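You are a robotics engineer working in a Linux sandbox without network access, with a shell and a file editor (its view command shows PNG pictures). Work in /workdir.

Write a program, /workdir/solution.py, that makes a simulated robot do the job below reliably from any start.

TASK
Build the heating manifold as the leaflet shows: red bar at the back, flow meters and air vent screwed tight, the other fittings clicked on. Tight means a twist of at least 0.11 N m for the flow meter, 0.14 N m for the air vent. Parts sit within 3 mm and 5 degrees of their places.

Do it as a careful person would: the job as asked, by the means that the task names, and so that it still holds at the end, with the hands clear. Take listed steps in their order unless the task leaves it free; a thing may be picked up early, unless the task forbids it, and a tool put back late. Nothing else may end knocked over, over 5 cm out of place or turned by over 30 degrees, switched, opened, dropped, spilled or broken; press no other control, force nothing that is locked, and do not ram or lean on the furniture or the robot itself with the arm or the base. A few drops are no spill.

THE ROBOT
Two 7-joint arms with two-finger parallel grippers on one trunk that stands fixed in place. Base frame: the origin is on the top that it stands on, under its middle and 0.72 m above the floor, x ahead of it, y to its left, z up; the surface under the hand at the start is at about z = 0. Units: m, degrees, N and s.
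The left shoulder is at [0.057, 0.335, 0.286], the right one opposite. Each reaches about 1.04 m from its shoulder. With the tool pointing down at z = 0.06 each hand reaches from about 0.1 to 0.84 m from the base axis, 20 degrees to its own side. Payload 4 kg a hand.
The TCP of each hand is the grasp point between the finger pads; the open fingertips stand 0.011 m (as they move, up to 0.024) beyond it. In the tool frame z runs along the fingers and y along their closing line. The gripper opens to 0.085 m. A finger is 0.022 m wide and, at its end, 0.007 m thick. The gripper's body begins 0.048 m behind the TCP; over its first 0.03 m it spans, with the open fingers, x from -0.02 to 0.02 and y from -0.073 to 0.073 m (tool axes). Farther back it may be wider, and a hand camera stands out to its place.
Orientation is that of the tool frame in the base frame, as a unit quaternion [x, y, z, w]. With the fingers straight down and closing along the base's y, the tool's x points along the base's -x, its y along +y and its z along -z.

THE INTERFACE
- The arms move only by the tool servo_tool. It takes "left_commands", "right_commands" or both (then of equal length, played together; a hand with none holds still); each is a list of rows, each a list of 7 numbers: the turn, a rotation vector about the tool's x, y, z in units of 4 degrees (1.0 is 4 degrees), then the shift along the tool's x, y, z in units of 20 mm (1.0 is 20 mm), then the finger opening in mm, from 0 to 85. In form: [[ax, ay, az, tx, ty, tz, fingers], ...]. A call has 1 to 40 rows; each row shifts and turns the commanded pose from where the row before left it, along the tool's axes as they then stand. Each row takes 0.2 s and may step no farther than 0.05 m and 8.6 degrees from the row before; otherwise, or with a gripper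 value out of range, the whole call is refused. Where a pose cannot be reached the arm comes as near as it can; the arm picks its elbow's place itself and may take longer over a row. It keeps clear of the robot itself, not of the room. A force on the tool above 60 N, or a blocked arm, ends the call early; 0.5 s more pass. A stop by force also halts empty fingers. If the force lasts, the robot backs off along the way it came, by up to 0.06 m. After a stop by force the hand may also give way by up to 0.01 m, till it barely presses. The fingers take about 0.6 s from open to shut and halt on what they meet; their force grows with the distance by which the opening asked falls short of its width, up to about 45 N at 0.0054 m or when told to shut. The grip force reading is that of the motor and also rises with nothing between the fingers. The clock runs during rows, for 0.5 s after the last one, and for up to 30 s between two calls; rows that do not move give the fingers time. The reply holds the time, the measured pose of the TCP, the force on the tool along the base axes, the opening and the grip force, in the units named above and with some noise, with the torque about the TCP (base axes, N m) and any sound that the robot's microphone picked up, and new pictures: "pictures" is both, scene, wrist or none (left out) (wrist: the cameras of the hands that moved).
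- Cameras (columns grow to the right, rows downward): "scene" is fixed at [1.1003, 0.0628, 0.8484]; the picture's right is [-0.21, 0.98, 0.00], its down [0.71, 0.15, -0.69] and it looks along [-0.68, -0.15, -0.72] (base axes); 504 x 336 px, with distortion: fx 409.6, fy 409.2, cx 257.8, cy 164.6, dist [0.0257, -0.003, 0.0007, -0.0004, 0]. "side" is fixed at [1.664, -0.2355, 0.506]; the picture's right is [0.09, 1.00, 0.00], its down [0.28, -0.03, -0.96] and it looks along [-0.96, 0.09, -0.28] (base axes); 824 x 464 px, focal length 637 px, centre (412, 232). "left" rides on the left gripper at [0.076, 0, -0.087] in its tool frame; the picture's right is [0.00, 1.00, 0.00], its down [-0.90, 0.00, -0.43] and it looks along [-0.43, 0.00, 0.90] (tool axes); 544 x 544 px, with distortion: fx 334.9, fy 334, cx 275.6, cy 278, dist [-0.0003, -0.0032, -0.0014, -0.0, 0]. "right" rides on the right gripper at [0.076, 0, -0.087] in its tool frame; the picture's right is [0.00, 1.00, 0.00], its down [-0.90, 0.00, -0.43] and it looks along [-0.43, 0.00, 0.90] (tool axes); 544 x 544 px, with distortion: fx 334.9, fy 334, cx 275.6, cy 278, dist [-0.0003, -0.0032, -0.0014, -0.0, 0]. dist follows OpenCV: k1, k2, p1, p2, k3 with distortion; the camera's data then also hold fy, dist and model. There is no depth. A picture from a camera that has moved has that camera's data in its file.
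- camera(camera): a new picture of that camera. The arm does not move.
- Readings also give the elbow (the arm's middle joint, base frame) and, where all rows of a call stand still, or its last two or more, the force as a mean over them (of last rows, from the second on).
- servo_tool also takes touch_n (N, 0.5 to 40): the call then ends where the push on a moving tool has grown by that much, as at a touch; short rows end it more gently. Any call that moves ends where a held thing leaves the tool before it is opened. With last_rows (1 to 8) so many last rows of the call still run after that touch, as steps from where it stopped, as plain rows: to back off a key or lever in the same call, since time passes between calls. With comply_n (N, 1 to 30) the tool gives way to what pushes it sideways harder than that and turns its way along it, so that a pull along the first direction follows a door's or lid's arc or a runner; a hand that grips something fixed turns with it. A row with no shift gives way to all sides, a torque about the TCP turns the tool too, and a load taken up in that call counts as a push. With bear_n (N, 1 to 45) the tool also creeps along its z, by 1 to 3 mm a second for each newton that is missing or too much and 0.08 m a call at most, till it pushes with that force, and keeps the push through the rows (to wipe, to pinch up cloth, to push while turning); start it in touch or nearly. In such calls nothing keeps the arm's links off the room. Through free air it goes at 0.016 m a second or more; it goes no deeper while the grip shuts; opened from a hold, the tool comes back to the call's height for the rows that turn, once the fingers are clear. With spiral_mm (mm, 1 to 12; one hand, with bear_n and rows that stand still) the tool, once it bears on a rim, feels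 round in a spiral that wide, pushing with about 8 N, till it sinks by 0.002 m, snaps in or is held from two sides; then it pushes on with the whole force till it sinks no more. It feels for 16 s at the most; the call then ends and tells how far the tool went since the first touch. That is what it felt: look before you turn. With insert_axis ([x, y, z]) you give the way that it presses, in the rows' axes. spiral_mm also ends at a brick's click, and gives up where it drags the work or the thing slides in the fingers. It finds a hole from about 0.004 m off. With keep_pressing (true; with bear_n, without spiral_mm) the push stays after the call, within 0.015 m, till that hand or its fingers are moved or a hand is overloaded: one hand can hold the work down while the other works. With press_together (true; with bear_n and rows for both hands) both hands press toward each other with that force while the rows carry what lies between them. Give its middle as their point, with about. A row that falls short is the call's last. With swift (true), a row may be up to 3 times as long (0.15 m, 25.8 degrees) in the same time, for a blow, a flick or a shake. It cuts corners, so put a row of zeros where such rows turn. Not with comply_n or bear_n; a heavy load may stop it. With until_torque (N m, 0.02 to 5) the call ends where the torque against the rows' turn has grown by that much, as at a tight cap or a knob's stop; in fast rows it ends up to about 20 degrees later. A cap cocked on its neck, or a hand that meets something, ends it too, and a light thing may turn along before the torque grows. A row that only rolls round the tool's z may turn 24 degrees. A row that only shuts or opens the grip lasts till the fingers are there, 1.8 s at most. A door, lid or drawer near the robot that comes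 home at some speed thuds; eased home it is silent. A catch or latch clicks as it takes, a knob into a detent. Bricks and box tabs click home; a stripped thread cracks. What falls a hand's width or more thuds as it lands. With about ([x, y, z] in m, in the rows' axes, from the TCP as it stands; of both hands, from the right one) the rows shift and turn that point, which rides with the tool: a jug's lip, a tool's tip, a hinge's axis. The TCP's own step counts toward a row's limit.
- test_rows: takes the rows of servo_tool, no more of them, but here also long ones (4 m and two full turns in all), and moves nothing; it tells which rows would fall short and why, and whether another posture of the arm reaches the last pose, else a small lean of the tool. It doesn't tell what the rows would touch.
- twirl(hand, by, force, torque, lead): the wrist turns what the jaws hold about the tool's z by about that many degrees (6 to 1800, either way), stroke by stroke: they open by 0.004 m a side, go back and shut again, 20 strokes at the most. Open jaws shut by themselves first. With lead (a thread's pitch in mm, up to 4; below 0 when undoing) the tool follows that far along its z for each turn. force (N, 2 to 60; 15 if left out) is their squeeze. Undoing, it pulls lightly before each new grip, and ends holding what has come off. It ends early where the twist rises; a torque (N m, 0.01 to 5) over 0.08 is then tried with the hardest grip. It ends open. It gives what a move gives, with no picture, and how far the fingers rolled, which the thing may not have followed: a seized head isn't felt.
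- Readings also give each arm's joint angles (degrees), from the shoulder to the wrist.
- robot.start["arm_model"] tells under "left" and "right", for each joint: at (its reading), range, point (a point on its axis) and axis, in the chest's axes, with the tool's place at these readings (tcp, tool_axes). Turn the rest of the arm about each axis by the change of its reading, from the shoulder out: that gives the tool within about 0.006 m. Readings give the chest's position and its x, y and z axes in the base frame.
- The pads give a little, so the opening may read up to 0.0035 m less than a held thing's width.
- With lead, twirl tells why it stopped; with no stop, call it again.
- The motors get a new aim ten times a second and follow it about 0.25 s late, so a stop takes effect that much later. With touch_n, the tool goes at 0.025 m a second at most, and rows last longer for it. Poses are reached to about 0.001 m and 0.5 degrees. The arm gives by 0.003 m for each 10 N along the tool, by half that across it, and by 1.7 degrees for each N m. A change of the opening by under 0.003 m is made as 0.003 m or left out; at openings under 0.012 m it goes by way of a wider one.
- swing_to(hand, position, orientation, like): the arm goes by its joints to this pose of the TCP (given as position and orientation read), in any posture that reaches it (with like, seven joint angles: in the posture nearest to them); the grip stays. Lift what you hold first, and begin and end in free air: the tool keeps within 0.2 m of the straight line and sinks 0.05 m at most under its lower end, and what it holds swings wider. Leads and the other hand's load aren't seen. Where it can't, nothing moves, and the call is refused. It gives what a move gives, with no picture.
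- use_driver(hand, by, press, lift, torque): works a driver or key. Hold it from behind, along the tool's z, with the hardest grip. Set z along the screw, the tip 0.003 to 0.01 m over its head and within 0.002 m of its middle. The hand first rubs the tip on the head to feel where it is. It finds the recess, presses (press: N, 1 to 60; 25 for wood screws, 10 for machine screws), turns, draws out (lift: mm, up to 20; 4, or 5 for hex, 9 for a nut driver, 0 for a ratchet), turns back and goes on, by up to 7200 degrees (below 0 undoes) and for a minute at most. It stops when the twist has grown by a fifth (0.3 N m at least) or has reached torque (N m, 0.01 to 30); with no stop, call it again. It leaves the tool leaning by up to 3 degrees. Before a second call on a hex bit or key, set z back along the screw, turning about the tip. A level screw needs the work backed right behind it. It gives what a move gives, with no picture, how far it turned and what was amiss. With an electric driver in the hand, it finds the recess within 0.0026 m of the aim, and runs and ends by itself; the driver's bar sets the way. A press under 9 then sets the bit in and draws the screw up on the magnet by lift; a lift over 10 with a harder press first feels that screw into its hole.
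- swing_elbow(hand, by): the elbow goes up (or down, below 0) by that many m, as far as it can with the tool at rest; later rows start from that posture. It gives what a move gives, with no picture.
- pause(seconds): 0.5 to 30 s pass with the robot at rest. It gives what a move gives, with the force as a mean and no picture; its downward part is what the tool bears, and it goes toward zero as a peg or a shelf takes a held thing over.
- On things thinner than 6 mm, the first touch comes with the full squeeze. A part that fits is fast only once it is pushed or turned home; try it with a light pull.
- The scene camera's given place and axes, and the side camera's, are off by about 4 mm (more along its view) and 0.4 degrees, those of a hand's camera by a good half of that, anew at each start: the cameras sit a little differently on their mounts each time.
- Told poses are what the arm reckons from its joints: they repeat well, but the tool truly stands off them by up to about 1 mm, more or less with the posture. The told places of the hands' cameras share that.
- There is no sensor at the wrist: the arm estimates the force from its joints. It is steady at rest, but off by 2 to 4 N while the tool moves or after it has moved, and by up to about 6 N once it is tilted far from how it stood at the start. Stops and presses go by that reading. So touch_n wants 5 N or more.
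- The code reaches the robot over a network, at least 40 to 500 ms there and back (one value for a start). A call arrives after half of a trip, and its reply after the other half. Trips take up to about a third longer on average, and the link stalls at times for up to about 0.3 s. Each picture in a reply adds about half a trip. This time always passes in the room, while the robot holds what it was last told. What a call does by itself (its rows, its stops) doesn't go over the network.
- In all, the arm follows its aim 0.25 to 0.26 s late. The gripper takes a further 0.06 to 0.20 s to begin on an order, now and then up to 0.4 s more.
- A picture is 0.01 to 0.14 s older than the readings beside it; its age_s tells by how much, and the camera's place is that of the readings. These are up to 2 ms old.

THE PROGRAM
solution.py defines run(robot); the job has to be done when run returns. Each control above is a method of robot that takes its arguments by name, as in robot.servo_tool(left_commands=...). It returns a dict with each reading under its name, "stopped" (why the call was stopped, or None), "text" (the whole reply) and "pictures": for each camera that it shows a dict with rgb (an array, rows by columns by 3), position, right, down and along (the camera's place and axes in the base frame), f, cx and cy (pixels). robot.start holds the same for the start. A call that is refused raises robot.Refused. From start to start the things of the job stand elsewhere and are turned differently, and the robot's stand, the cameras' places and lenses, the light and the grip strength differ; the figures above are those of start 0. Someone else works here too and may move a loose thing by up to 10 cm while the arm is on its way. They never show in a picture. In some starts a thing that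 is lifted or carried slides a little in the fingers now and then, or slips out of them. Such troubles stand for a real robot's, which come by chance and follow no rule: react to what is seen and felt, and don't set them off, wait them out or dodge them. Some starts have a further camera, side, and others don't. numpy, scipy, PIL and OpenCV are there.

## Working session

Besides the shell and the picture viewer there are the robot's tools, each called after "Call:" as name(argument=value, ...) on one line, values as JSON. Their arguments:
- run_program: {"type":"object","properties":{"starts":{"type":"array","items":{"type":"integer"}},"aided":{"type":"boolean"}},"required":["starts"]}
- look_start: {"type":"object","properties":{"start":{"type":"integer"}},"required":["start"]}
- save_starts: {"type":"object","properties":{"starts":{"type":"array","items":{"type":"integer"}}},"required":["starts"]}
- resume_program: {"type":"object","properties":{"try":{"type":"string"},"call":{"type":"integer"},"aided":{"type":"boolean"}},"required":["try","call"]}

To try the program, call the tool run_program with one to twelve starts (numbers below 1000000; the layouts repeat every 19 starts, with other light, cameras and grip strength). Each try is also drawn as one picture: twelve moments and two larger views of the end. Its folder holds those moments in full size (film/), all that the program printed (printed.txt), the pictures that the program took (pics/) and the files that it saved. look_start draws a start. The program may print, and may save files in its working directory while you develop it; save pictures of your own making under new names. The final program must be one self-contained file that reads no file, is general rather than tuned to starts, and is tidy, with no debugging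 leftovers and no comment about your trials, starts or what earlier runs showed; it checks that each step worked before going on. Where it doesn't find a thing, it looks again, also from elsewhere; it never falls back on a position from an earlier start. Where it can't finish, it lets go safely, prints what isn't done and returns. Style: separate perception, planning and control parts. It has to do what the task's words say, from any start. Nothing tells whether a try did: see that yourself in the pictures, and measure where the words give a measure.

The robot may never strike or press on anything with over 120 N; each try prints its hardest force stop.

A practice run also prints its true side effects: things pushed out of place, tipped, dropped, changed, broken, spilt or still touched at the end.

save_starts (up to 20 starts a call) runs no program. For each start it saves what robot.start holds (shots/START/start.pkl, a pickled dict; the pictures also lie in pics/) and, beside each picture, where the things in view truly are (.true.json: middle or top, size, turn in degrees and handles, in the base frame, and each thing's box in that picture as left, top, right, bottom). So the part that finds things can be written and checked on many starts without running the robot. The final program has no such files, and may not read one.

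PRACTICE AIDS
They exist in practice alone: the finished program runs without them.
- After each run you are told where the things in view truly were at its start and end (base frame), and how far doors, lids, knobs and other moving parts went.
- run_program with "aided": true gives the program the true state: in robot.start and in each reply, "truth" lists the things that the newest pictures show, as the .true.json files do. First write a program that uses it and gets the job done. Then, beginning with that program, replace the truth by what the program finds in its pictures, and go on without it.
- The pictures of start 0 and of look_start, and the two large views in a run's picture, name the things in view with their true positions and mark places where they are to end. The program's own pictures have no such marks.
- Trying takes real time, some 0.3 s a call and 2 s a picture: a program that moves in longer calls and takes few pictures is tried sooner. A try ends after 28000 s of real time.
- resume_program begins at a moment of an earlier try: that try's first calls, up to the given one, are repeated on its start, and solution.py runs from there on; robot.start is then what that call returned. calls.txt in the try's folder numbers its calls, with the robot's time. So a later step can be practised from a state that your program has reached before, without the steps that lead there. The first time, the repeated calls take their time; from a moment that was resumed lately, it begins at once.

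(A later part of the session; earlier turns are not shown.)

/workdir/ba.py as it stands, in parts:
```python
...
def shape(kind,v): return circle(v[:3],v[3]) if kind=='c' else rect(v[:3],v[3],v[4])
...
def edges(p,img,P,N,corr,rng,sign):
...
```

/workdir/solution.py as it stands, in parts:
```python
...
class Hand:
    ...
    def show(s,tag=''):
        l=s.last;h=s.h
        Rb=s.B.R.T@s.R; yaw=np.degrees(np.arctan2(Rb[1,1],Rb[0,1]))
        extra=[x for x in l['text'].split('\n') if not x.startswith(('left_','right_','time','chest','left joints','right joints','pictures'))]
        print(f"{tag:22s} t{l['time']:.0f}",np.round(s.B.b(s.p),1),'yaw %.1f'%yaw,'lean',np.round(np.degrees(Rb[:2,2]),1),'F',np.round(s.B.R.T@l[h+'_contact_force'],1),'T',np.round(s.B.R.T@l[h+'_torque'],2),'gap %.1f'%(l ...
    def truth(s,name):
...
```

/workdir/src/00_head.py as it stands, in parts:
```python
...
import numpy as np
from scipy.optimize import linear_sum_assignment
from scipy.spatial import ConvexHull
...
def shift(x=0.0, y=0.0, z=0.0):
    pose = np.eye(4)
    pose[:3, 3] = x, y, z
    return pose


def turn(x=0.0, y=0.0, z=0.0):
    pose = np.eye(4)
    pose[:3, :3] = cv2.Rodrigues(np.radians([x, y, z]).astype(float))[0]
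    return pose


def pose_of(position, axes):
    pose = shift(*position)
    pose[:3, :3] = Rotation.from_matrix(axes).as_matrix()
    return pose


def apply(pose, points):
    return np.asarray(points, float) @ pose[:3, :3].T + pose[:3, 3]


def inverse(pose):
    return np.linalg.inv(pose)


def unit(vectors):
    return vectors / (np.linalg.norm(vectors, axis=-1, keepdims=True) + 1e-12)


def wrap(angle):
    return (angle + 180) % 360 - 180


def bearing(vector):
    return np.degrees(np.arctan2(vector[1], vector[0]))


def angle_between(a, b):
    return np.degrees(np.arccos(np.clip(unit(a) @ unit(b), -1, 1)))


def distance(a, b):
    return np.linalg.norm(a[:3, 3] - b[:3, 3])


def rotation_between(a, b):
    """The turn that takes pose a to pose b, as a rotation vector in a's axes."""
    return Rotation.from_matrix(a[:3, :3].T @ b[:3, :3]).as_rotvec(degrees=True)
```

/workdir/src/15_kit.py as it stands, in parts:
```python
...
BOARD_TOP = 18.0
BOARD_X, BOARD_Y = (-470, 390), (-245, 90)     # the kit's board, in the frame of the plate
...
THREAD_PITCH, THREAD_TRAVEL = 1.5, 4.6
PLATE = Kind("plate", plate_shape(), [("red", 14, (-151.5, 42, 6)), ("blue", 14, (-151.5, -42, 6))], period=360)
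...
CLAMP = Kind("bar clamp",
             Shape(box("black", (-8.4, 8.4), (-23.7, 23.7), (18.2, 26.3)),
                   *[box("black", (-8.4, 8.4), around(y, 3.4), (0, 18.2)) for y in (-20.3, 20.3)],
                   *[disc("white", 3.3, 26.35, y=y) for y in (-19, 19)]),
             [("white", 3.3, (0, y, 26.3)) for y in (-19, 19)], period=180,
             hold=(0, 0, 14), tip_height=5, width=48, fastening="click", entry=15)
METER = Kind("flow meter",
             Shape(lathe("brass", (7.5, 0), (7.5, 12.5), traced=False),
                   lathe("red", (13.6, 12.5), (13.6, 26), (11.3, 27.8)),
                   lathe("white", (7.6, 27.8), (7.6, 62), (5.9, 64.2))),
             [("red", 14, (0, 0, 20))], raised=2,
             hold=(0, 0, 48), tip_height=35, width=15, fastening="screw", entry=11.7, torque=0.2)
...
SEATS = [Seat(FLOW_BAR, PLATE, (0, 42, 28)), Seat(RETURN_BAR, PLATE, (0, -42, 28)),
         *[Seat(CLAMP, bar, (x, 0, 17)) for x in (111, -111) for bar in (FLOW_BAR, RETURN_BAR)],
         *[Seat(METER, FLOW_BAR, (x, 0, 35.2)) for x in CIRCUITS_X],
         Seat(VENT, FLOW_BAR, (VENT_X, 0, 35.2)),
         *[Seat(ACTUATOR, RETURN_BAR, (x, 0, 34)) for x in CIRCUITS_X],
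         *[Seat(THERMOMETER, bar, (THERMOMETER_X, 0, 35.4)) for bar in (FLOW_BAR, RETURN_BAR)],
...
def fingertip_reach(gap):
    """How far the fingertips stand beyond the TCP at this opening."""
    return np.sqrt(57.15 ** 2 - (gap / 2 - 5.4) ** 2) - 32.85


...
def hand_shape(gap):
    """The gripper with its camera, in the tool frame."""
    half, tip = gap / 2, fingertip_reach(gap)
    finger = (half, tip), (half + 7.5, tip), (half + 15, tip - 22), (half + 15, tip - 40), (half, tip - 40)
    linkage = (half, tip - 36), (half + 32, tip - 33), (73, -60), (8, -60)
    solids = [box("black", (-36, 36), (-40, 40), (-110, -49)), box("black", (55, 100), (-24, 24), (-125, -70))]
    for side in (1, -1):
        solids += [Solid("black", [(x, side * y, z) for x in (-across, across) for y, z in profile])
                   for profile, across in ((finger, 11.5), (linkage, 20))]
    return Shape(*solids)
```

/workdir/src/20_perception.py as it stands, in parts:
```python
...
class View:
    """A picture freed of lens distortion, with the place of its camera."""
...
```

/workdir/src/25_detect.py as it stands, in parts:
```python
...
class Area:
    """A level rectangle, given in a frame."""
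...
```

```bash
cd /workdir; python - <<'EOF'
s=open('src/15_kit.py').read()
s=s.replace('''    solids = [box("black", (-36, 36), (-40, 40), (-110, -49)), box("black", (55, 100), (-24, 24), (-125, -70))]
''','''    solids = [box("black", (-20, 20), (-40, 40), (-78, -52)), box("black", (-40, 40), (-42, 42), (-130, -78)),
              box("black", (55, 100), (-24, 24), (-125, -70))]
''')
open('src/15_kit.py','w').write(s)
EOF
cat > src/30_planning.py <<'EOF'
# ======================================================================================
# Planning: which arm takes which part, with what grasp, and along which way
# ======================================================================================

DOWN = turn(y=180)          # the tool pointing straight down, closing along y
HIGH = 385.0                # a height of the TCP that clears the leaflet
ROLL_LIMIT = 160.0          # how far the last joint may be planned to turn
FINGER_ROOM = 18.0          # how much wider than a part the fingers open


@dataclass(eq=False)
class Part:
    kind: Kind
    pose: np.ndarray
    seat: Seat = None       # set once it is fitted

    @property
    def body(self):
        return self.kind.shape, self.pose


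class Reach:
    """What one arm can reach, from the lengths of its links."""

    def __init__(self, start, side):
        model = start["arm_model"][side]
        points = np.array([*model["point"], model["tcp"]]) @ np.array(start["chest axes"]) + start["chest position"]
        self.shoulder, elbow, wrist, tcp = 1000 * points[[1, 3, 5, 7]]
        self.longest = np.linalg.norm(elbow - self.shoulder) + np.linalg.norm(wrist - elbow)
        self.hand_length = np.linalg.norm(tcp - wrist)

    def to_wrist(self, tool):
        return tool[:3, 3] - self.hand_length * tool[:3, 2] - self.shoulder

    def margin(self, tool):
        """How far the wrist stays from being stretched out or folded in."""
        wrist = self.to_wrist(tool)
        return min(self.longest - np.linalg.norm(wrist), np.linalg.norm(wrist[:2]) - 270)

    def strain(self, tool):
        return max(0.0, 70 - self.margin(tool)) ** 2 / 100

    def nearest(self, tool):
        """This pose, moved level toward or away from the shoulder till it is in easy reach."""
        outward = unit(self.to_wrist(tool) * (1, 1, 0))
        moves = (shift(*outward * step) @ tool for step in sorted(range(-500, 500, 10), key=abs))
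        return next((pose for pose in moves if self.margin(pose) > 25), tool)

    def twist(self, tool):
        """An angle that the last joint follows while the tool points more or less down."""
        return bearing(self.to_wrist(tool)) - bearing(tool[:, 1])


class Terrain:
    """A map of heights over the board. The room beyond the board counts as taken up to the
    leaflet's top, and everything is widened by a margin."""
    CELL, CORNER, SIZE = 2.0, np.array([-700.0, -460.0]), (330, 660)

    def __init__(self, frame, parts, floor, margin):
        self.into = inverse(frame)
        self.heights = np.full(self.SIZE, HIGH - 60, np.float32)
        free = np.array([(BOARD_X[0] - 170, BOARD_Y[0] - 170), (BOARD_X[1] + 170, BOARD_Y[1] + 75)])
        cv2.rectangle(self.heights, *self.cells(free).tolist(), floor, -1)
        solids = [apply(self.into @ part.pose, solid.corners) for part in parts for solid in part.kind.shape.solids]
        for corners in sorted(solids, key=lambda corners: corners[:, 2].max()):
            cv2.fillConvexPoly(self.heights, cv2.convexHull(self.cells(corners)), max(floor, corners[:, 2].max()))
        width = 2 * int(margin / self.CELL) + 1
        self.heights = cv2.dilate(self.heights, cv2.getStructuringElement(cv2.MORPH_ELLIPSE, (width, width)))

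    def cells(self, points):
        return np.round((points[:, :2] - self.CORNER) / self.CELL).astype(np.int32)

    def room(self, tool, points):
        """How far these points of the tool frame stay above everything."""
        points = apply(self.into @ tool, points)
        column, row = np.clip(self.cells(points), 0, np.array(self.SIZE[::-1]) - 1).T
        return (points[:, 2] - self.heights[row, column]).min()


def hand_points(opening):
    return hand_shape(round(opening)).edges[::2, 0]


def route(start, goal, spin, points, terrain):
    """Poses that lead from the start to a place above the goal, turning by the spin about the
    vertical, with the given points of the hand and its load clear of the terrain."""
    lean = rotation_between(start, turn(z=-spin) @ goal)
    count = int(max(np.linalg.norm((goal - start)[:2, 3]) / 20, abs(spin) / 7, np.linalg.norm(lean) / 4)) + 1
    poses = []
    for share in np.linspace(0, 1, count + 1):
        pose = turn(z=share * spin) @ start @ turn(*share * lean)
        pose[:3, 3] = (start + share * (goal - start))[:3, 3]
        poses.append(pose)
    needed = np.array([pose[2, 3] + max(0.0, 12 - terrain.room(pose, points)) for pose in poses])
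    heights = np.minimum(np.maximum.accumulate(needed), np.maximum.accumulate(needed[::-1])[::-1])
    for pose, height in zip(poses, maximum_filter1d(heights, 3)):
        pose[2, 3] = height
    return poses


def grasps(kind):
    """The ways to hold a part: the pose of the tool in the part's frame, and its lean."""
    for yaw, lean in product(range(0, 360, 180 if kind.period else 45), (0, 12, -12, 20, -20, 28, -28, 36, -36)):
        tilt = np.radians(abs(lean))
        depth = (kind.hold[2] - kind.tip_height - 10 * np.sin(tilt)) / np.cos(tilt) - fingertip_reach(kind.width)
        yield shift(*kind.hold) @ turn(z=yaw) @ DOWN @ turn(y=lean) @ shift(z=depth), lean


@dataclass
class Plan:
    arm: "Arm"
    part: Part
    grasp: np.ndarray       # the tool in the part's frame
    place: np.ndarray       # the part in its host's frame, as it is to end
    cost: float


def rank_parts(parts, targets, arms):
    """The parts in the order in which they suit the first target, with the others still to fill."""
    def strain(part, target):
        return min(sum(arm.reach.strain(shift(*pose[:3, 3]) @ shift(z=90) @ DOWN) for pose in (part.pose, target))
                   for arm in arms) + distance(part.pose, target) / 200
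    costs = np.array([[strain(part, target) for part in parts] for target in targets[:len(parts)]])
    best = linear_sum_assignment(costs)[1][0]
    return [parts[i] for i in sorted(range(len(parts)), key=lambda i: (i != best, costs[0, i]))]


def plans(part, seat, host_pose, arms, terrain):
    """The ways to bring a part to its seat, the easiest first."""
    kind, options = part.kind, []
    for arm, (grasp, lean), yaw in product(arms, grasps(kind), range(0, 360, kind.period or 45)):
        place = shift(*seat.place) @ turn(z=yaw)
        ends = part.pose @ grasp, host_pose @ place @ grasp
        rolls = [arm.roll_at(end) for end in ends]
        above = [shift(z=70) @ end for end in ends]
        if max(map(abs, rolls)) > ROLL_LIMIT or min(map(arm.reach.margin, above)) < 8:
            continue
        askew = abs(np.sin(np.radians(bearing((place @ grasp)[:, 1]) - 90)))
        cost = (sum(map(arm.reach.strain, above)) + 4 * abs(lean) + 40 * askew + 30 * (yaw != 0)
                + sum(abs(roll) for roll in rolls) / 20 + 12 * arm.parked)
        options.append(Plan(arm, part, grasp, place, cost))
    points = hand_points(kind.width + FINGER_ROOM)
    for plan in sorted(options, key=lambda plan: plan.cost):
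        if all(terrain.room(pose @ plan.grasp, points) > 0 for pose in (part.pose, host_pose @ plan.place)):
            yield plan


EOF
sed -i 's/^from scipy.optimize import/from scipy.ndimage import maximum_filter1d\nfrom scipy.optimize import/' src/00_head.py
cat > src/40_control.py <<'EOF'
# ======================================================================================
# Control: moving one arm, and what it feels, hears and sees
# ======================================================================================

class Mishap(Exception):
    """A step did not work as planned."""


class Arm:
    STIFFNESS = 3.3         # N for each mm that the aim lies beyond the tool
    MAX_ROWS = 40

    def __init__(self, robot, side):
        self.robot, self.side = robot, side
        self.reach = Reach(robot.start, side)
        self.mount = None   # the correction of its camera's place, once that is measured
        self.parked = False
        self._read(robot.start)
        self.aim, self.opening = self.pose, min(self.gap, 85.0)

    def _read(self, reply):
        self.reply = reply
        self.pose = pose_of(1000 * np.array(reply[f"{self.side}_position"]),
                            Rotation.from_quat(reply[f"{self.side}_orientation"]).as_matrix())
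        self.gap = 1000 * reply[f"{self.side}_finger_gap"]
        self.load = reply[f"{self.side}_contact_force"][2]
        self.roll = reply[f"{self.side}_joint angles"][6]

    def heard(self, sound):
        return any(sound in line for line in self.reply["text"].splitlines() if "heard" in line)

    def roll_at(self, tool):
        """About where the last joint would stand with the tool there."""
        return wrap(self.roll + self.reach.twist(tool) - self.reach.twist(self.pose))

    def spin(self, start, goal):
        """The turn about the vertical from start to goal that keeps the last joint within its range."""
        swing = wrap(bearing(self.reach.to_wrist(goal)) - bearing(self.reach.to_wrist(start)))
        return swing - (self.roll_at(goal) - self.roll_at(start))

    def _rows(self, poses, step, turn_step=8.0):
        rows, aim = [], self.aim
        for pose in poses:
            rotation = rotation_between(aim, pose)
            count = int(max(distance(aim, pose) / step, np.linalg.norm(rotation) / turn_step)) + 1
            for k in range(count):
                axes = (aim @ turn(*rotation * k / count))[:3, :3]
                rows.append([*rotation / count / 4, *(pose - aim)[:3, 3] @ axes / count / 20, self.opening])
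            aim = pose
        return np.array(rows).tolist()

    def _servo(self, rows, **options):
        self._read(self.robot.servo_tool(**{f"{self.side}_commands": rows}, **options))
        return self.reply["stopped"]

    def _still(self, count):
        return [[0.0] * 6 + [float(self.opening)]] * count

    def can_follow(self, poses):
        rows = self._rows(poses, 1000.0, 90.0)
        return "every row is in reach" in self.robot.test_rows(**{f"{self.side}_commands": rows})["text"]

    def follow(self, poses, step=35.0):
        """Moves through these poses in free air."""
        rows = self._rows(poses, step) + self._still(1)
        for first in range(0, len(rows), self.MAX_ROWS):
            if self._servo(rows[first:first + self.MAX_ROWS]):
                self.aim = self.pose
                raise Mishap(f"the {self.side} arm was stopped: {self.reply['stopped']}")
        self.aim = poses[-1]
        if self._is_off(1.5, 0.7):
            self.aim = self.pose
            self._servo(self._rows(poses[-1:], 15.0)[:self.MAX_ROWS - 1] + self._still(1))
            self.aim = poses[-1]
        if self._is_off(4.0, 2.0):
            self.aim = self.pose
            raise Mishap(f"the {self.side} arm fell short of its aim")

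    def _is_off(self, length, angle):
        return distance(self.pose, self.aim) > length or np.linalg.norm(rotation_between(self.pose, self.aim)) > angle

    def lower(self, depth, step=5.0, touch=7.0):
        """Goes straight down by this much at most; tells whether it touched something."""
        goal = shift(z=-depth) @ self.aim
        rows = self._rows([goal], max(step, depth / 36))
        stopped = self._servo(rows + self._still(1), touch_n=touch)
        self.aim = shift(z=self.pose[2, 3] - goal[2, 3]) @ goal if stopped else goal
        return bool(stopped)

    def nudge(self, x=0.0, y=0.0, z=0.0, step=1.0):
        """Shifts the aim slowly, whatever the tool may be pressing on."""
        goal = shift(x, y, z) @ self.aim
        stopped = self._servo(self._rows([goal], step) + self._still(2))
        self.aim = self.pose if stopped else goal

    def press(self, force, lowest):
        """Pushes down harder and harder till something snaps in; tells whether it did. Gives up
        at this force, or where the tool has sunk to the lowest height."""
        snapped = self.heard("snap")
        while not snapped and self.load < force - 1.5 and self.pose[2, 3] > lowest:
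            self.nudge(z=-min(8.0, force - self.load) / self.STIFFNESS)
            snapped = self.heard("snap")
            if self.reply["stopped"] or self.pose[2, 3] - self.aim[2, 3] > 25:
                break
        self.ease()
        return snapped

    def ease(self, force=2.0):
        """Takes the push off, down to about this force."""
        if self.load > force + 2:
            self.nudge(z=(self.load - force) / self.STIFFNESS, step=3.0)

    def feel_in(self, force):
        """Feels round in a spiral for the hole under the held part, and pushes it in."""
        down = (-self.aim[2, :3]).tolist()
        self._servo(self._still(2), bear_n=force, spiral_mm=4, insert_axis=down)
        snapped = self.heard("snap")
        self.aim = self.pose
        self.ease()
        self.aim = self.pose
        return snapped

    def set_fingers(self, opening):
        self.opening = float(opening)
        self._servo(self._still(1))

    def twirl(self, by, torque):
        """Screws in what is between the fingers; gives how far they rolled and whether it is tight."""
        reply = self.robot.twirl(hand=self.side, by=by, force=45, torque=torque, lead=THREAD_PITCH)
        self._read(reply)
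        self.aim, self.opening = self.pose, min(self.gap, 85.0)
        return reply.get("fingers rolled", 0.0), "torque asked for" in reply["text"]

    def raise_elbow(self):
        self._read(self.robot.swing_elbow(hand=self.side, by=0.3))

    def look(self):
        self._servo(self._still(1), pictures="wrist")
        mount = np.eye(4) if self.mount is None else self.mount
        return View(self.reply["pictures"][self.side], mount, [(hand_shape(round(self.gap)), self.pose)])


EOF
cat > src/50_job.py <<'EOF'
# ======================================================================================
# The job
# ======================================================================================

class Job:
    ATTEMPTS = 6

    def __init__(self, robot):
        self.robot = robot
        self.arms = [Arm(robot, side) for side in ("left", "right")]
        self.frame = None       # the plate's frame as first seen, brought down to the table
        self.parts = []
        self.held = None        # the part in the working hand, and the grasp on it
        self.grasp = None

    # ---- what is known -------------------------------------------------------------

    def host(self, seat):
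        return next(part for part in self.parts if part.kind is seat.host)

    def target(self, seat):
        return self.host(seat).pose @ shift(*seat.place)

    def loose(self, kind):
        return [part for part in self.parts if part.kind is kind and not part.seat]

    def open_seats(self):
        return [seat for seat in SEATS if all(part.seat is not seat for part in self.parts)]

    def neighbours(self, part):
        return [other.body for other in self.parts if other is not part and distance(other.pose, part.pose) < 330]

    def terrain(self, without=None, floor=BOARD_TOP + METER.shape.height + 2, margin=16):
        return Terrain(self.frame, [part for part in self.parts if part is not without], floor, margin)

    # ---- getting about -------------------------------------------------------------

    def fly(self, arm, goal):
        """Goes to a pose by way of the free air above everything."""
        start, end = (shift(z=max(0.0, HIGH - pose[2, 3])) @ pose for pose in (arm.aim, goal))
        air = Terrain(np.eye(4), [], 0.0, 0)
        arm.follow([*route(start, end, arm.spin(start, end), hand_points(85), air), goal])

    def travel(self, arm, goal):
        """Goes to a place above the goal, no higher than the things on the way call for."""
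        points = hand_points(arm.gap if self.held else arm.opening)
        if self.held:
            points = np.r_[points, apply(inverse(self.grasp), self.held.kind.shape.corners)]
        poses = route(arm.aim, goal, arm.spin(arm.aim, goal), points, self.terrain(self.held))
        arm.follow(poses[:1], step=15)
        arm.follow(poses[1:])

    def pointing_down(self, arm, position, roll):
        """The pose at this position with the tool down and the last joint at this angle."""
        pose = shift(*position) @ DOWN
        return shift(*position) @ turn(z=arm.roll_at(pose) - roll) @ DOWN

    def over_board(self, arm, x, y, z):
        """The pose nearest to this place of the board, closing across the bars."""
        poses = [arm.reach.nearest(self.frame @ shift(x, y, z) @ turn(z=yaw) @ DOWN) for yaw in (0, 180)]
        return min(poses, key=lambda pose: abs(arm.roll_at(pose)))

    def doorway(self, arm):
        """Where an arm comes down over the board and goes up from it."""
        def awkwardness(x):
            return abs(np.linalg.norm((apply(self.frame, (x, -90, 0)) - arm.reach.shoulder)[:2]) - 470)
        return self.over_board(arm, min(range(-350, 300, 25), key=awkwardness), -90, 260)

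    def park(self, arm):
        if arm.parked:
            return
        if arm.mount is not None:
            self.travel(arm, self.doorway(arm))
        shoulder = arm.reach.shoulder
        position = shoulder[0] + 320, shoulder[1] + 270 * np.sign(shoulder[1]), HIGH
        self.fly(arm, self.pointing_down(arm, position, np.clip(arm.roll, -90, 90)))
        arm.parked = True

    def use(self, arm):
        """Makes this the working arm, with the other out of the way."""
        for other in self.arms:
            if other is not arm:
                self.park(other)
        if arm.parked:
            self.fly(arm, self.doorway(arm))
            arm.parked = False
        if arm.mount is None:
            self.calibrate(arm)

    # ---- looking -------------------------------------------------------------------

    def overviews(self):
        """Views of the whole table: from the fixed cameras, then from the hands."""
        for camera in ("scene", "side"):
            if camera in self.robot.start["pictures"]:
                yield View(self.robot.camera(camera=camera)["pictures"][camera])
        for arm in self.arms:
            for x, y in product((550, 330), (300, 100, -100)):
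                pose = self.pointing_down(arm, (x, y * np.sign(arm.reach.shoulder[1]), HIGH), 0)
                arm.parked = False
                self.fly(arm, arm.reach.nearest(pose))
                yield arm.look()
            self.park(arm)

    def find_plate(self):
        for arm in self.arms:
            self.park(arm)
        for view in self.overviews():
            for pose in detect(PLATE, [view], Area(np.eye(4), (0, 1000), (-750, 750)), BOARD_TOP):
                self.parts.append(Part(PLATE, pose))
                self.frame = shift(*pose[:2, 3]) @ turn(z=bearing(pose[:, 0]))
                return
        raise Mishap("the plate is nowhere to be seen")

    def calibrate(self, arm):
        plate = self.parts[0]
        spot = min((apply(self.frame, (x, -50, 240)) for x in range(-130, 120, 20)),
                   key=lambda spot: arm.reach.strain(shift(*spot) @ DOWN))
        views = []
        for drop, rolls in ((0, (-120, -40, 40, 120)), (100, (120, 40, -40, -120))):
            for roll in rolls:
                self.travel(arm, self.pointing_down(arm, spot - (0, 0, drop), roll))
                views.append(arm.look())
        arm.mount, plate.pose = calibrate(PLATE, plate.pose, views)
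        if arm.mount is None:
            raise Mishap(f"the {arm.side} camera could not be checked against the plate")

    def views_from(self, places, height=260):
        """Pictures from above these places of the board, each by the arm that gets there best."""
        def taker(place):
            pose = self.frame @ shift(*place, height) @ DOWN
            return min(self.arms, key=lambda arm: arm.reach.strain(pose) + 12 * arm.parked)
        views = []
        for arm, place in sorted(((taker(place), place) for place in places), key=lambda job: (job[0].parked, job[0].side)):
            self.use(arm)
            arm.set_fingers(85)
            self.travel(arm, self.over_board(arm, *place, height))
            views.append(arm.look())
        return views

    def survey(self, kinds, places):
        """Looks the board over and replaces what is known of the loose parts of these kinds."""
        views = self.views_from(places)
        for kind in kinds:
            self.parts = [part for part in self.parts if part.kind is not kind or part.seat]
            wanted = sum(seat.kind is kind for seat in self.open_seats())
            others = [part.body for part in self.parts]
            poses = detect(kind, views, Area(self.frame, BOARD_X, BOARD_Y), BOARD_TOP + kind.raised, others)
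            self.parts += [Part(kind, pose) for pose in poses[:wanted]]

    def look_again(self, part, views, reach=12):
        pose = locate(part.kind, part.pose, views, self.neighbours(part), reach)
        if pose is None:
            raise Mishap(f"the {part.kind.name} is not where it was")
        part.pose = pose

    def check_grasp(self, arm, view):
        """Makes sure that the part is still in the hand, and notes where it has slid to."""
        part = self.held
        if abs(arm.gap - part.kind.width) > 3.5:
            raise Mishap(f"the {part.kind.name} is not in the fingers")
        part.pose = arm.pose @ inverse(self.grasp)
        pose = locate_held(part.kind, part.pose, view, arm.pose)
        if pose is None:
            return
        foot, tilt = np.linalg.norm((pose - part.pose)[:3, 3]), angle_between(pose[:3, 2], part.pose[:3, 2])
        if foot > 2.0 or tilt > 2.5:
            part.pose, self.grasp = pose, inverse(pose) @ arm.pose

    # ---- the steps of fitting one part ---------------------------------------------

    def choose(self, seat):
        kind = seat.kind
        targets = [self.target(other) for other in self.open_seats() if other.kind is kind]
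        for part in rank_parts(self.loose(kind), targets, self.arms):
            terrain = self.terrain(part, floor=BOARD_TOP, margin=2)
            for plan in plans(part, seat, self.host(seat).pose, self.arms, terrain):
                return plan
        raise Mishap(f"no {kind.name} can be reached")

    def pick(self, plan):
        arm, part = plan.arm, plan.part
        arm.set_fingers(part.kind.width + FINGER_ROOM)
        self.travel(arm, part.pose @ plan.grasp)
        self.look_again(part, [arm.look()])
        goal = part.pose @ plan.grasp
        depth = arm.aim[2, 3] - goal[2, 3]
        arm.follow([shift(z=depth) @ goal])
        if arm.lower(depth):
            raise Mishap(f"the fingers met something beside the {part.kind.name}")
        self.look_again(part, [arm.look()], reach=4)
        error = (part.pose @ plan.grasp - arm.pose)[:2, 3]
        if np.linalg.norm(error) > 0.5:
            arm.nudge(*error)
        arm.set_fingers(0)
        if abs(arm.gap - part.kind.width) > 3.5:
            raise Mishap(f"the fingers missed the {part.kind.name}")
        self.look_again(part, [arm.look()], reach=2)
        self.held, self.grasp = part, inverse(part.pose) @ arm.pose

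    def carry(self, plan, seat):
        """Brings the held part to just above its seat."""
        arm, host, kind = plan.arm, self.host(seat), seat.kind
        goal = host.pose @ plan.place @ self.grasp
        aside = -40 * unit(goal[:3, 0] * (1, 1, 0)) * (host.kind is not PLATE)
        self.travel(arm, shift(*aside) @ goal)
        view = arm.look()
        self.check_grasp(arm, view)
        if host.kind is not PLATE:
            self.look_again(host, [view], reach=3)
        self.travel(arm, host.pose @ plan.place @ self.grasp)
        for _ in range(4):
            grasp = self.grasp
            goal = shift(z=kind.entry + 5) @ host.pose @ plan.place @ grasp
            arm.follow([shift(z=max(0.0, arm.aim[2, 3] - goal[2, 3])) @ goal])
            if arm.lower(arm.aim[2, 3] - goal[2, 3]):
                raise Mishap(f"the {kind.name} met something above its seat")
            self.check_grasp(arm, arm.look())
            if self.grasp is grasp:
                break
        arm.nudge(*(goal - arm.pose)[:2, 3], -2)

    def height_over_seat(self, arm, seat):
        return (arm.pose @ inverse(self.grasp))[2, 3] - self.target(seat)[2, 3]

    def set_down(self, arm, seat):
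        arm.lower(seat.kind.entry + 8, step=2, touch=9)
        if self.height_over_seat(arm, seat) > 2.5:
            arm.feel_in(20)
        if self.height_over_seat(arm, seat) > 2.5:
            raise Mishap(f"the {seat.kind.name} did not go down into its saddles")

    def click_on(self, arm, seat):
        arm.lower(seat.kind.entry + 8, step=2)
        lowest = arm.pose[2, 3] - self.height_over_seat(arm, seat) - 4
        if arm.press(46, lowest):
            return
        raise Mishap(f"the {seat.kind.name} did not click")

    def screw_in(self, arm, seat):
        kind = seat.kind
        arm.lower(kind.entry + 4, step=2, touch=6)
        if self.height_over_seat(arm, seat) > THREAD_TRAVEL + 3:
            arm.feel_in(10)
        if self.height_over_seat(arm, seat) > THREAD_TRAVEL + 3:
            raise Mishap(f"the {kind.name} did not enter its socket")
        turned = 0.0
        for _ in range(4):
            rolled, tight = arm.twirl(1500, kind.torque)
            turned += rolled
            if tight:
                return
        raise Mishap(f"the {kind.name} did not come tight")

    def let_go(self, arm):
        arm.ease()
        if self.held:
            arm.set_fingers(self.held.kind.width + 12)
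        self.held = None

    def fit(self, seat):
        plan = self.choose(seat)
        arm, part, host = plan.arm, plan.part, self.host(seat)
        self.use(arm)
        if host.kind is PLATE:
            self.look_again(host, self.views_from([(x, 0) for x in (-111, 111)], height=150), reach=4)
            self.use(arm)
        self.pick(plan)
        self.carry(plan, seat)
        {"rest": self.set_down, "click": self.click_on, "screw": self.screw_in}[seat.kind.fastening](arm, seat)
        part.pose = host.pose @ plan.place
        self.let_go(arm)
        self.travel(arm, shift(z=30) @ host.pose @ plan.place @ plan.grasp)
        if seat.kind.fastening == "screw":
            arm.raise_elbow()
        self.look_again(part, [arm.look()], reach=4)
        if distance(part.pose, host.pose @ plan.place) > 2.8:
            raise Mishap(f"the {seat.kind.name} does not sit in its place")
        part.seat = seat

    def build(self):
        self.find_plate()
        self.survey(dict.fromkeys(seat.kind for seat in SEATS), [(x, -75) for x in (-340, -130, 80, 290)])
        for seat in SEATS:
            self.fit(seat)
        for arm in self.arms:
            self.park(arm)


def run(robot):
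    job = Job(robot)
    job.build()
EOF
cat > dev/debug.py <<'EOF'


# ---------------- dev instrumentation ----------------
import time as _time, traceback as _tb, pickle as _pickle
np.set_printoptions(precision=1, suppress=True, linewidth=200)
_J = [None]
def _b(p):
    j = _J[0]
    q = p if j is None or j.frame is None else inverse(j.frame) @ p
    return q
def _f(p):
    q = _b(p); s = 1 if q[2, 2] > 0 else -1
    return f"({q[0,3]:.1f},{q[1,3]:.1f},{q[2,3]:.1f}|{wrap(bearing(q[:,1])-90):.1f}|{np.degrees(q[0,2])*s:.1f},{np.degrees(q[1,2])*s:.1f})"
def _now():
    j = _J[0]
    return max(a.reply['time'] for a in j.arms) if j else 0
def _truth(kind, pose):
    j = _J[0]; rep = max((a.reply for a in j.arms), key=lambda r: r['time'])
    t = rep.get('truth')
    if not t: return ''
    t = [x for x in t if x['name'] == kind.name]
    if not t: return ''
    c = apply(pose, (-32.2, 0, 20) if 'bar' in kind.name and kind is not CLAMP else (0, 0, kind.shape.height / 2))
    x = min(t, key=lambda x: np.linalg.norm(1000 * np.array(x['centre']) - c))
    return f" err{(c - 1000*np.array(x['centre'])) @ j.frame[:3,:3]} tilt {x['tilt']}"
_servo0 = Arm._servo
def _extra(rep):
    return ' | '.join(x for x in rep['text'].split('\n') if x and not x.startswith(('left_', 'right_', 'time', 'chest', 'left joints', 'right joints', 'pictures'))).replace("the commanded pose now lies on the row's line, as far along as the tool got", '').replace('the force on the tool changed by as much as was asked', 'TOUCH')
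def _show(a, tag):
    l = a.reply; R = np.eye(3) if _J[0].frame is None else _J[0].frame[:3, :3]
    print(f"    {a.side[0]} t{l['time']:.0f} {tag} {_f(a.pose)} F{np.array(l[a.side+'_contact_force'])@R} g{a.gap:.1f} q{np.round(l[a.side+'_joint angles']).astype(int)} {_extra(l)}")
def _servo(self, rows, **kw):
    r = _servo0(self, rows, **kw); _show(self, f"{len(rows)}r " + ','.join(kw)); return r
Arm._servo = _servo
_tw0 = Arm.twirl
def _tw(self, *a, **k):
    r = _tw0(self, *a, **k); _show(self, f'twirl {r}'); return r
Arm.twirl = _tw
_align0 = align
_lastfit = [None]
def align(*a, **k):
    f = _align0(*a, **k); _lastfit[0] = f; return f
_loc0 = locate
def locate(kind, pose, views, *a, **k):
    p = _loc0(kind, pose, views, *a, **k); f = _lastfit[0]
    print(f"  LOC {kind.name} {_f(f.pose)} d{(_b(f.pose)-_b(pose))[:3,3]} s{f.support:.2f}{_truth(kind, f.pose)}"); return p
_lh0 = locate_held
def locate_held(kind, pose, view, tool, *a, **k):
    p = _lh0(kind, pose, view, tool, *a, **k)
    print(f"  HELD {kind.name} " + ('NONE' if p is None else f"{_f(p)} d{(p-pose)[:3,3]@tool[:3,:3]} rot{rotation_between(pose,p)@(pose[:3,:3].T@tool[:3,:3])}{_truth(kind, p)}") + f" s{_lastfit[0].support:.2f}"); return p
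_det0 = detect
def detect(kind, *a, **k):
    t = _time.process_time(); r = _det0(kind, *a, **k); print(f"  DET {kind.name} {_time.process_time()-t:.1f}s", *[_f(p) for p in r]); return r
_cal0 = calibrate
def calibrate(*a, **k):
    r = _cal0(*a, **k); m = _lastfit[0].mount; print('  CAL', np.round(m[:3, 3], 2).tolist(), np.round(rotation_between(np.eye(4), m), 2).tolist(), _f(r[1]), f"s{_lastfit[0].support:.2f}"); return r
_fit0 = Job.fit
def _fit(self, seat):
    print(f"== {seat} t{_now():.0f} real {_time.time()-_T0:.0f}"); return _fit0(self, seat)
Job.fit = _fit
_ch0 = Job.choose
def _ch(self, *a):
    p = _ch0(self, *a); print(f"  PLAN {p.arm.side} part{_f(p.part.pose)} tool{_f(p.part.pose @ p.grasp)} place yaw {bearing(p.place[:,0]):.0f} cost {p.cost:.0f}"); return p
Job.choose = _ch
_mi0 = Mishap.__init__
def _mi(self, *a):
    print('!! MISHAP', *a, f't{_now():.0f}'); _mi0(self, *a)
Mishap.__init__ = _mi
_ji0 = Job.__init__
def _ji(self, robot):
    _ji0(self, robot); _J[0] = self
Job.__init__ = _ji
_run0 = run
_T0 = _time.time()
def run(robot):
    try: _run0(robot)
    except Exception: print(_tb.format_exc())
    print(f"END t{_now():.0f} real {_time.time()-_T0:.0f} open {[str(s) for s in _J[0].open_seats()]}")
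EOF
cat > build.sh <<'EOF'
cd /workdir; cat src/*.py > solution.py; [ "$1" = final ] || cat dev/debug.py >> solution.py; python -c "import solution" && wc -l solution.py
EOF
sh build.sh
```

```text
1160 solution.py
```

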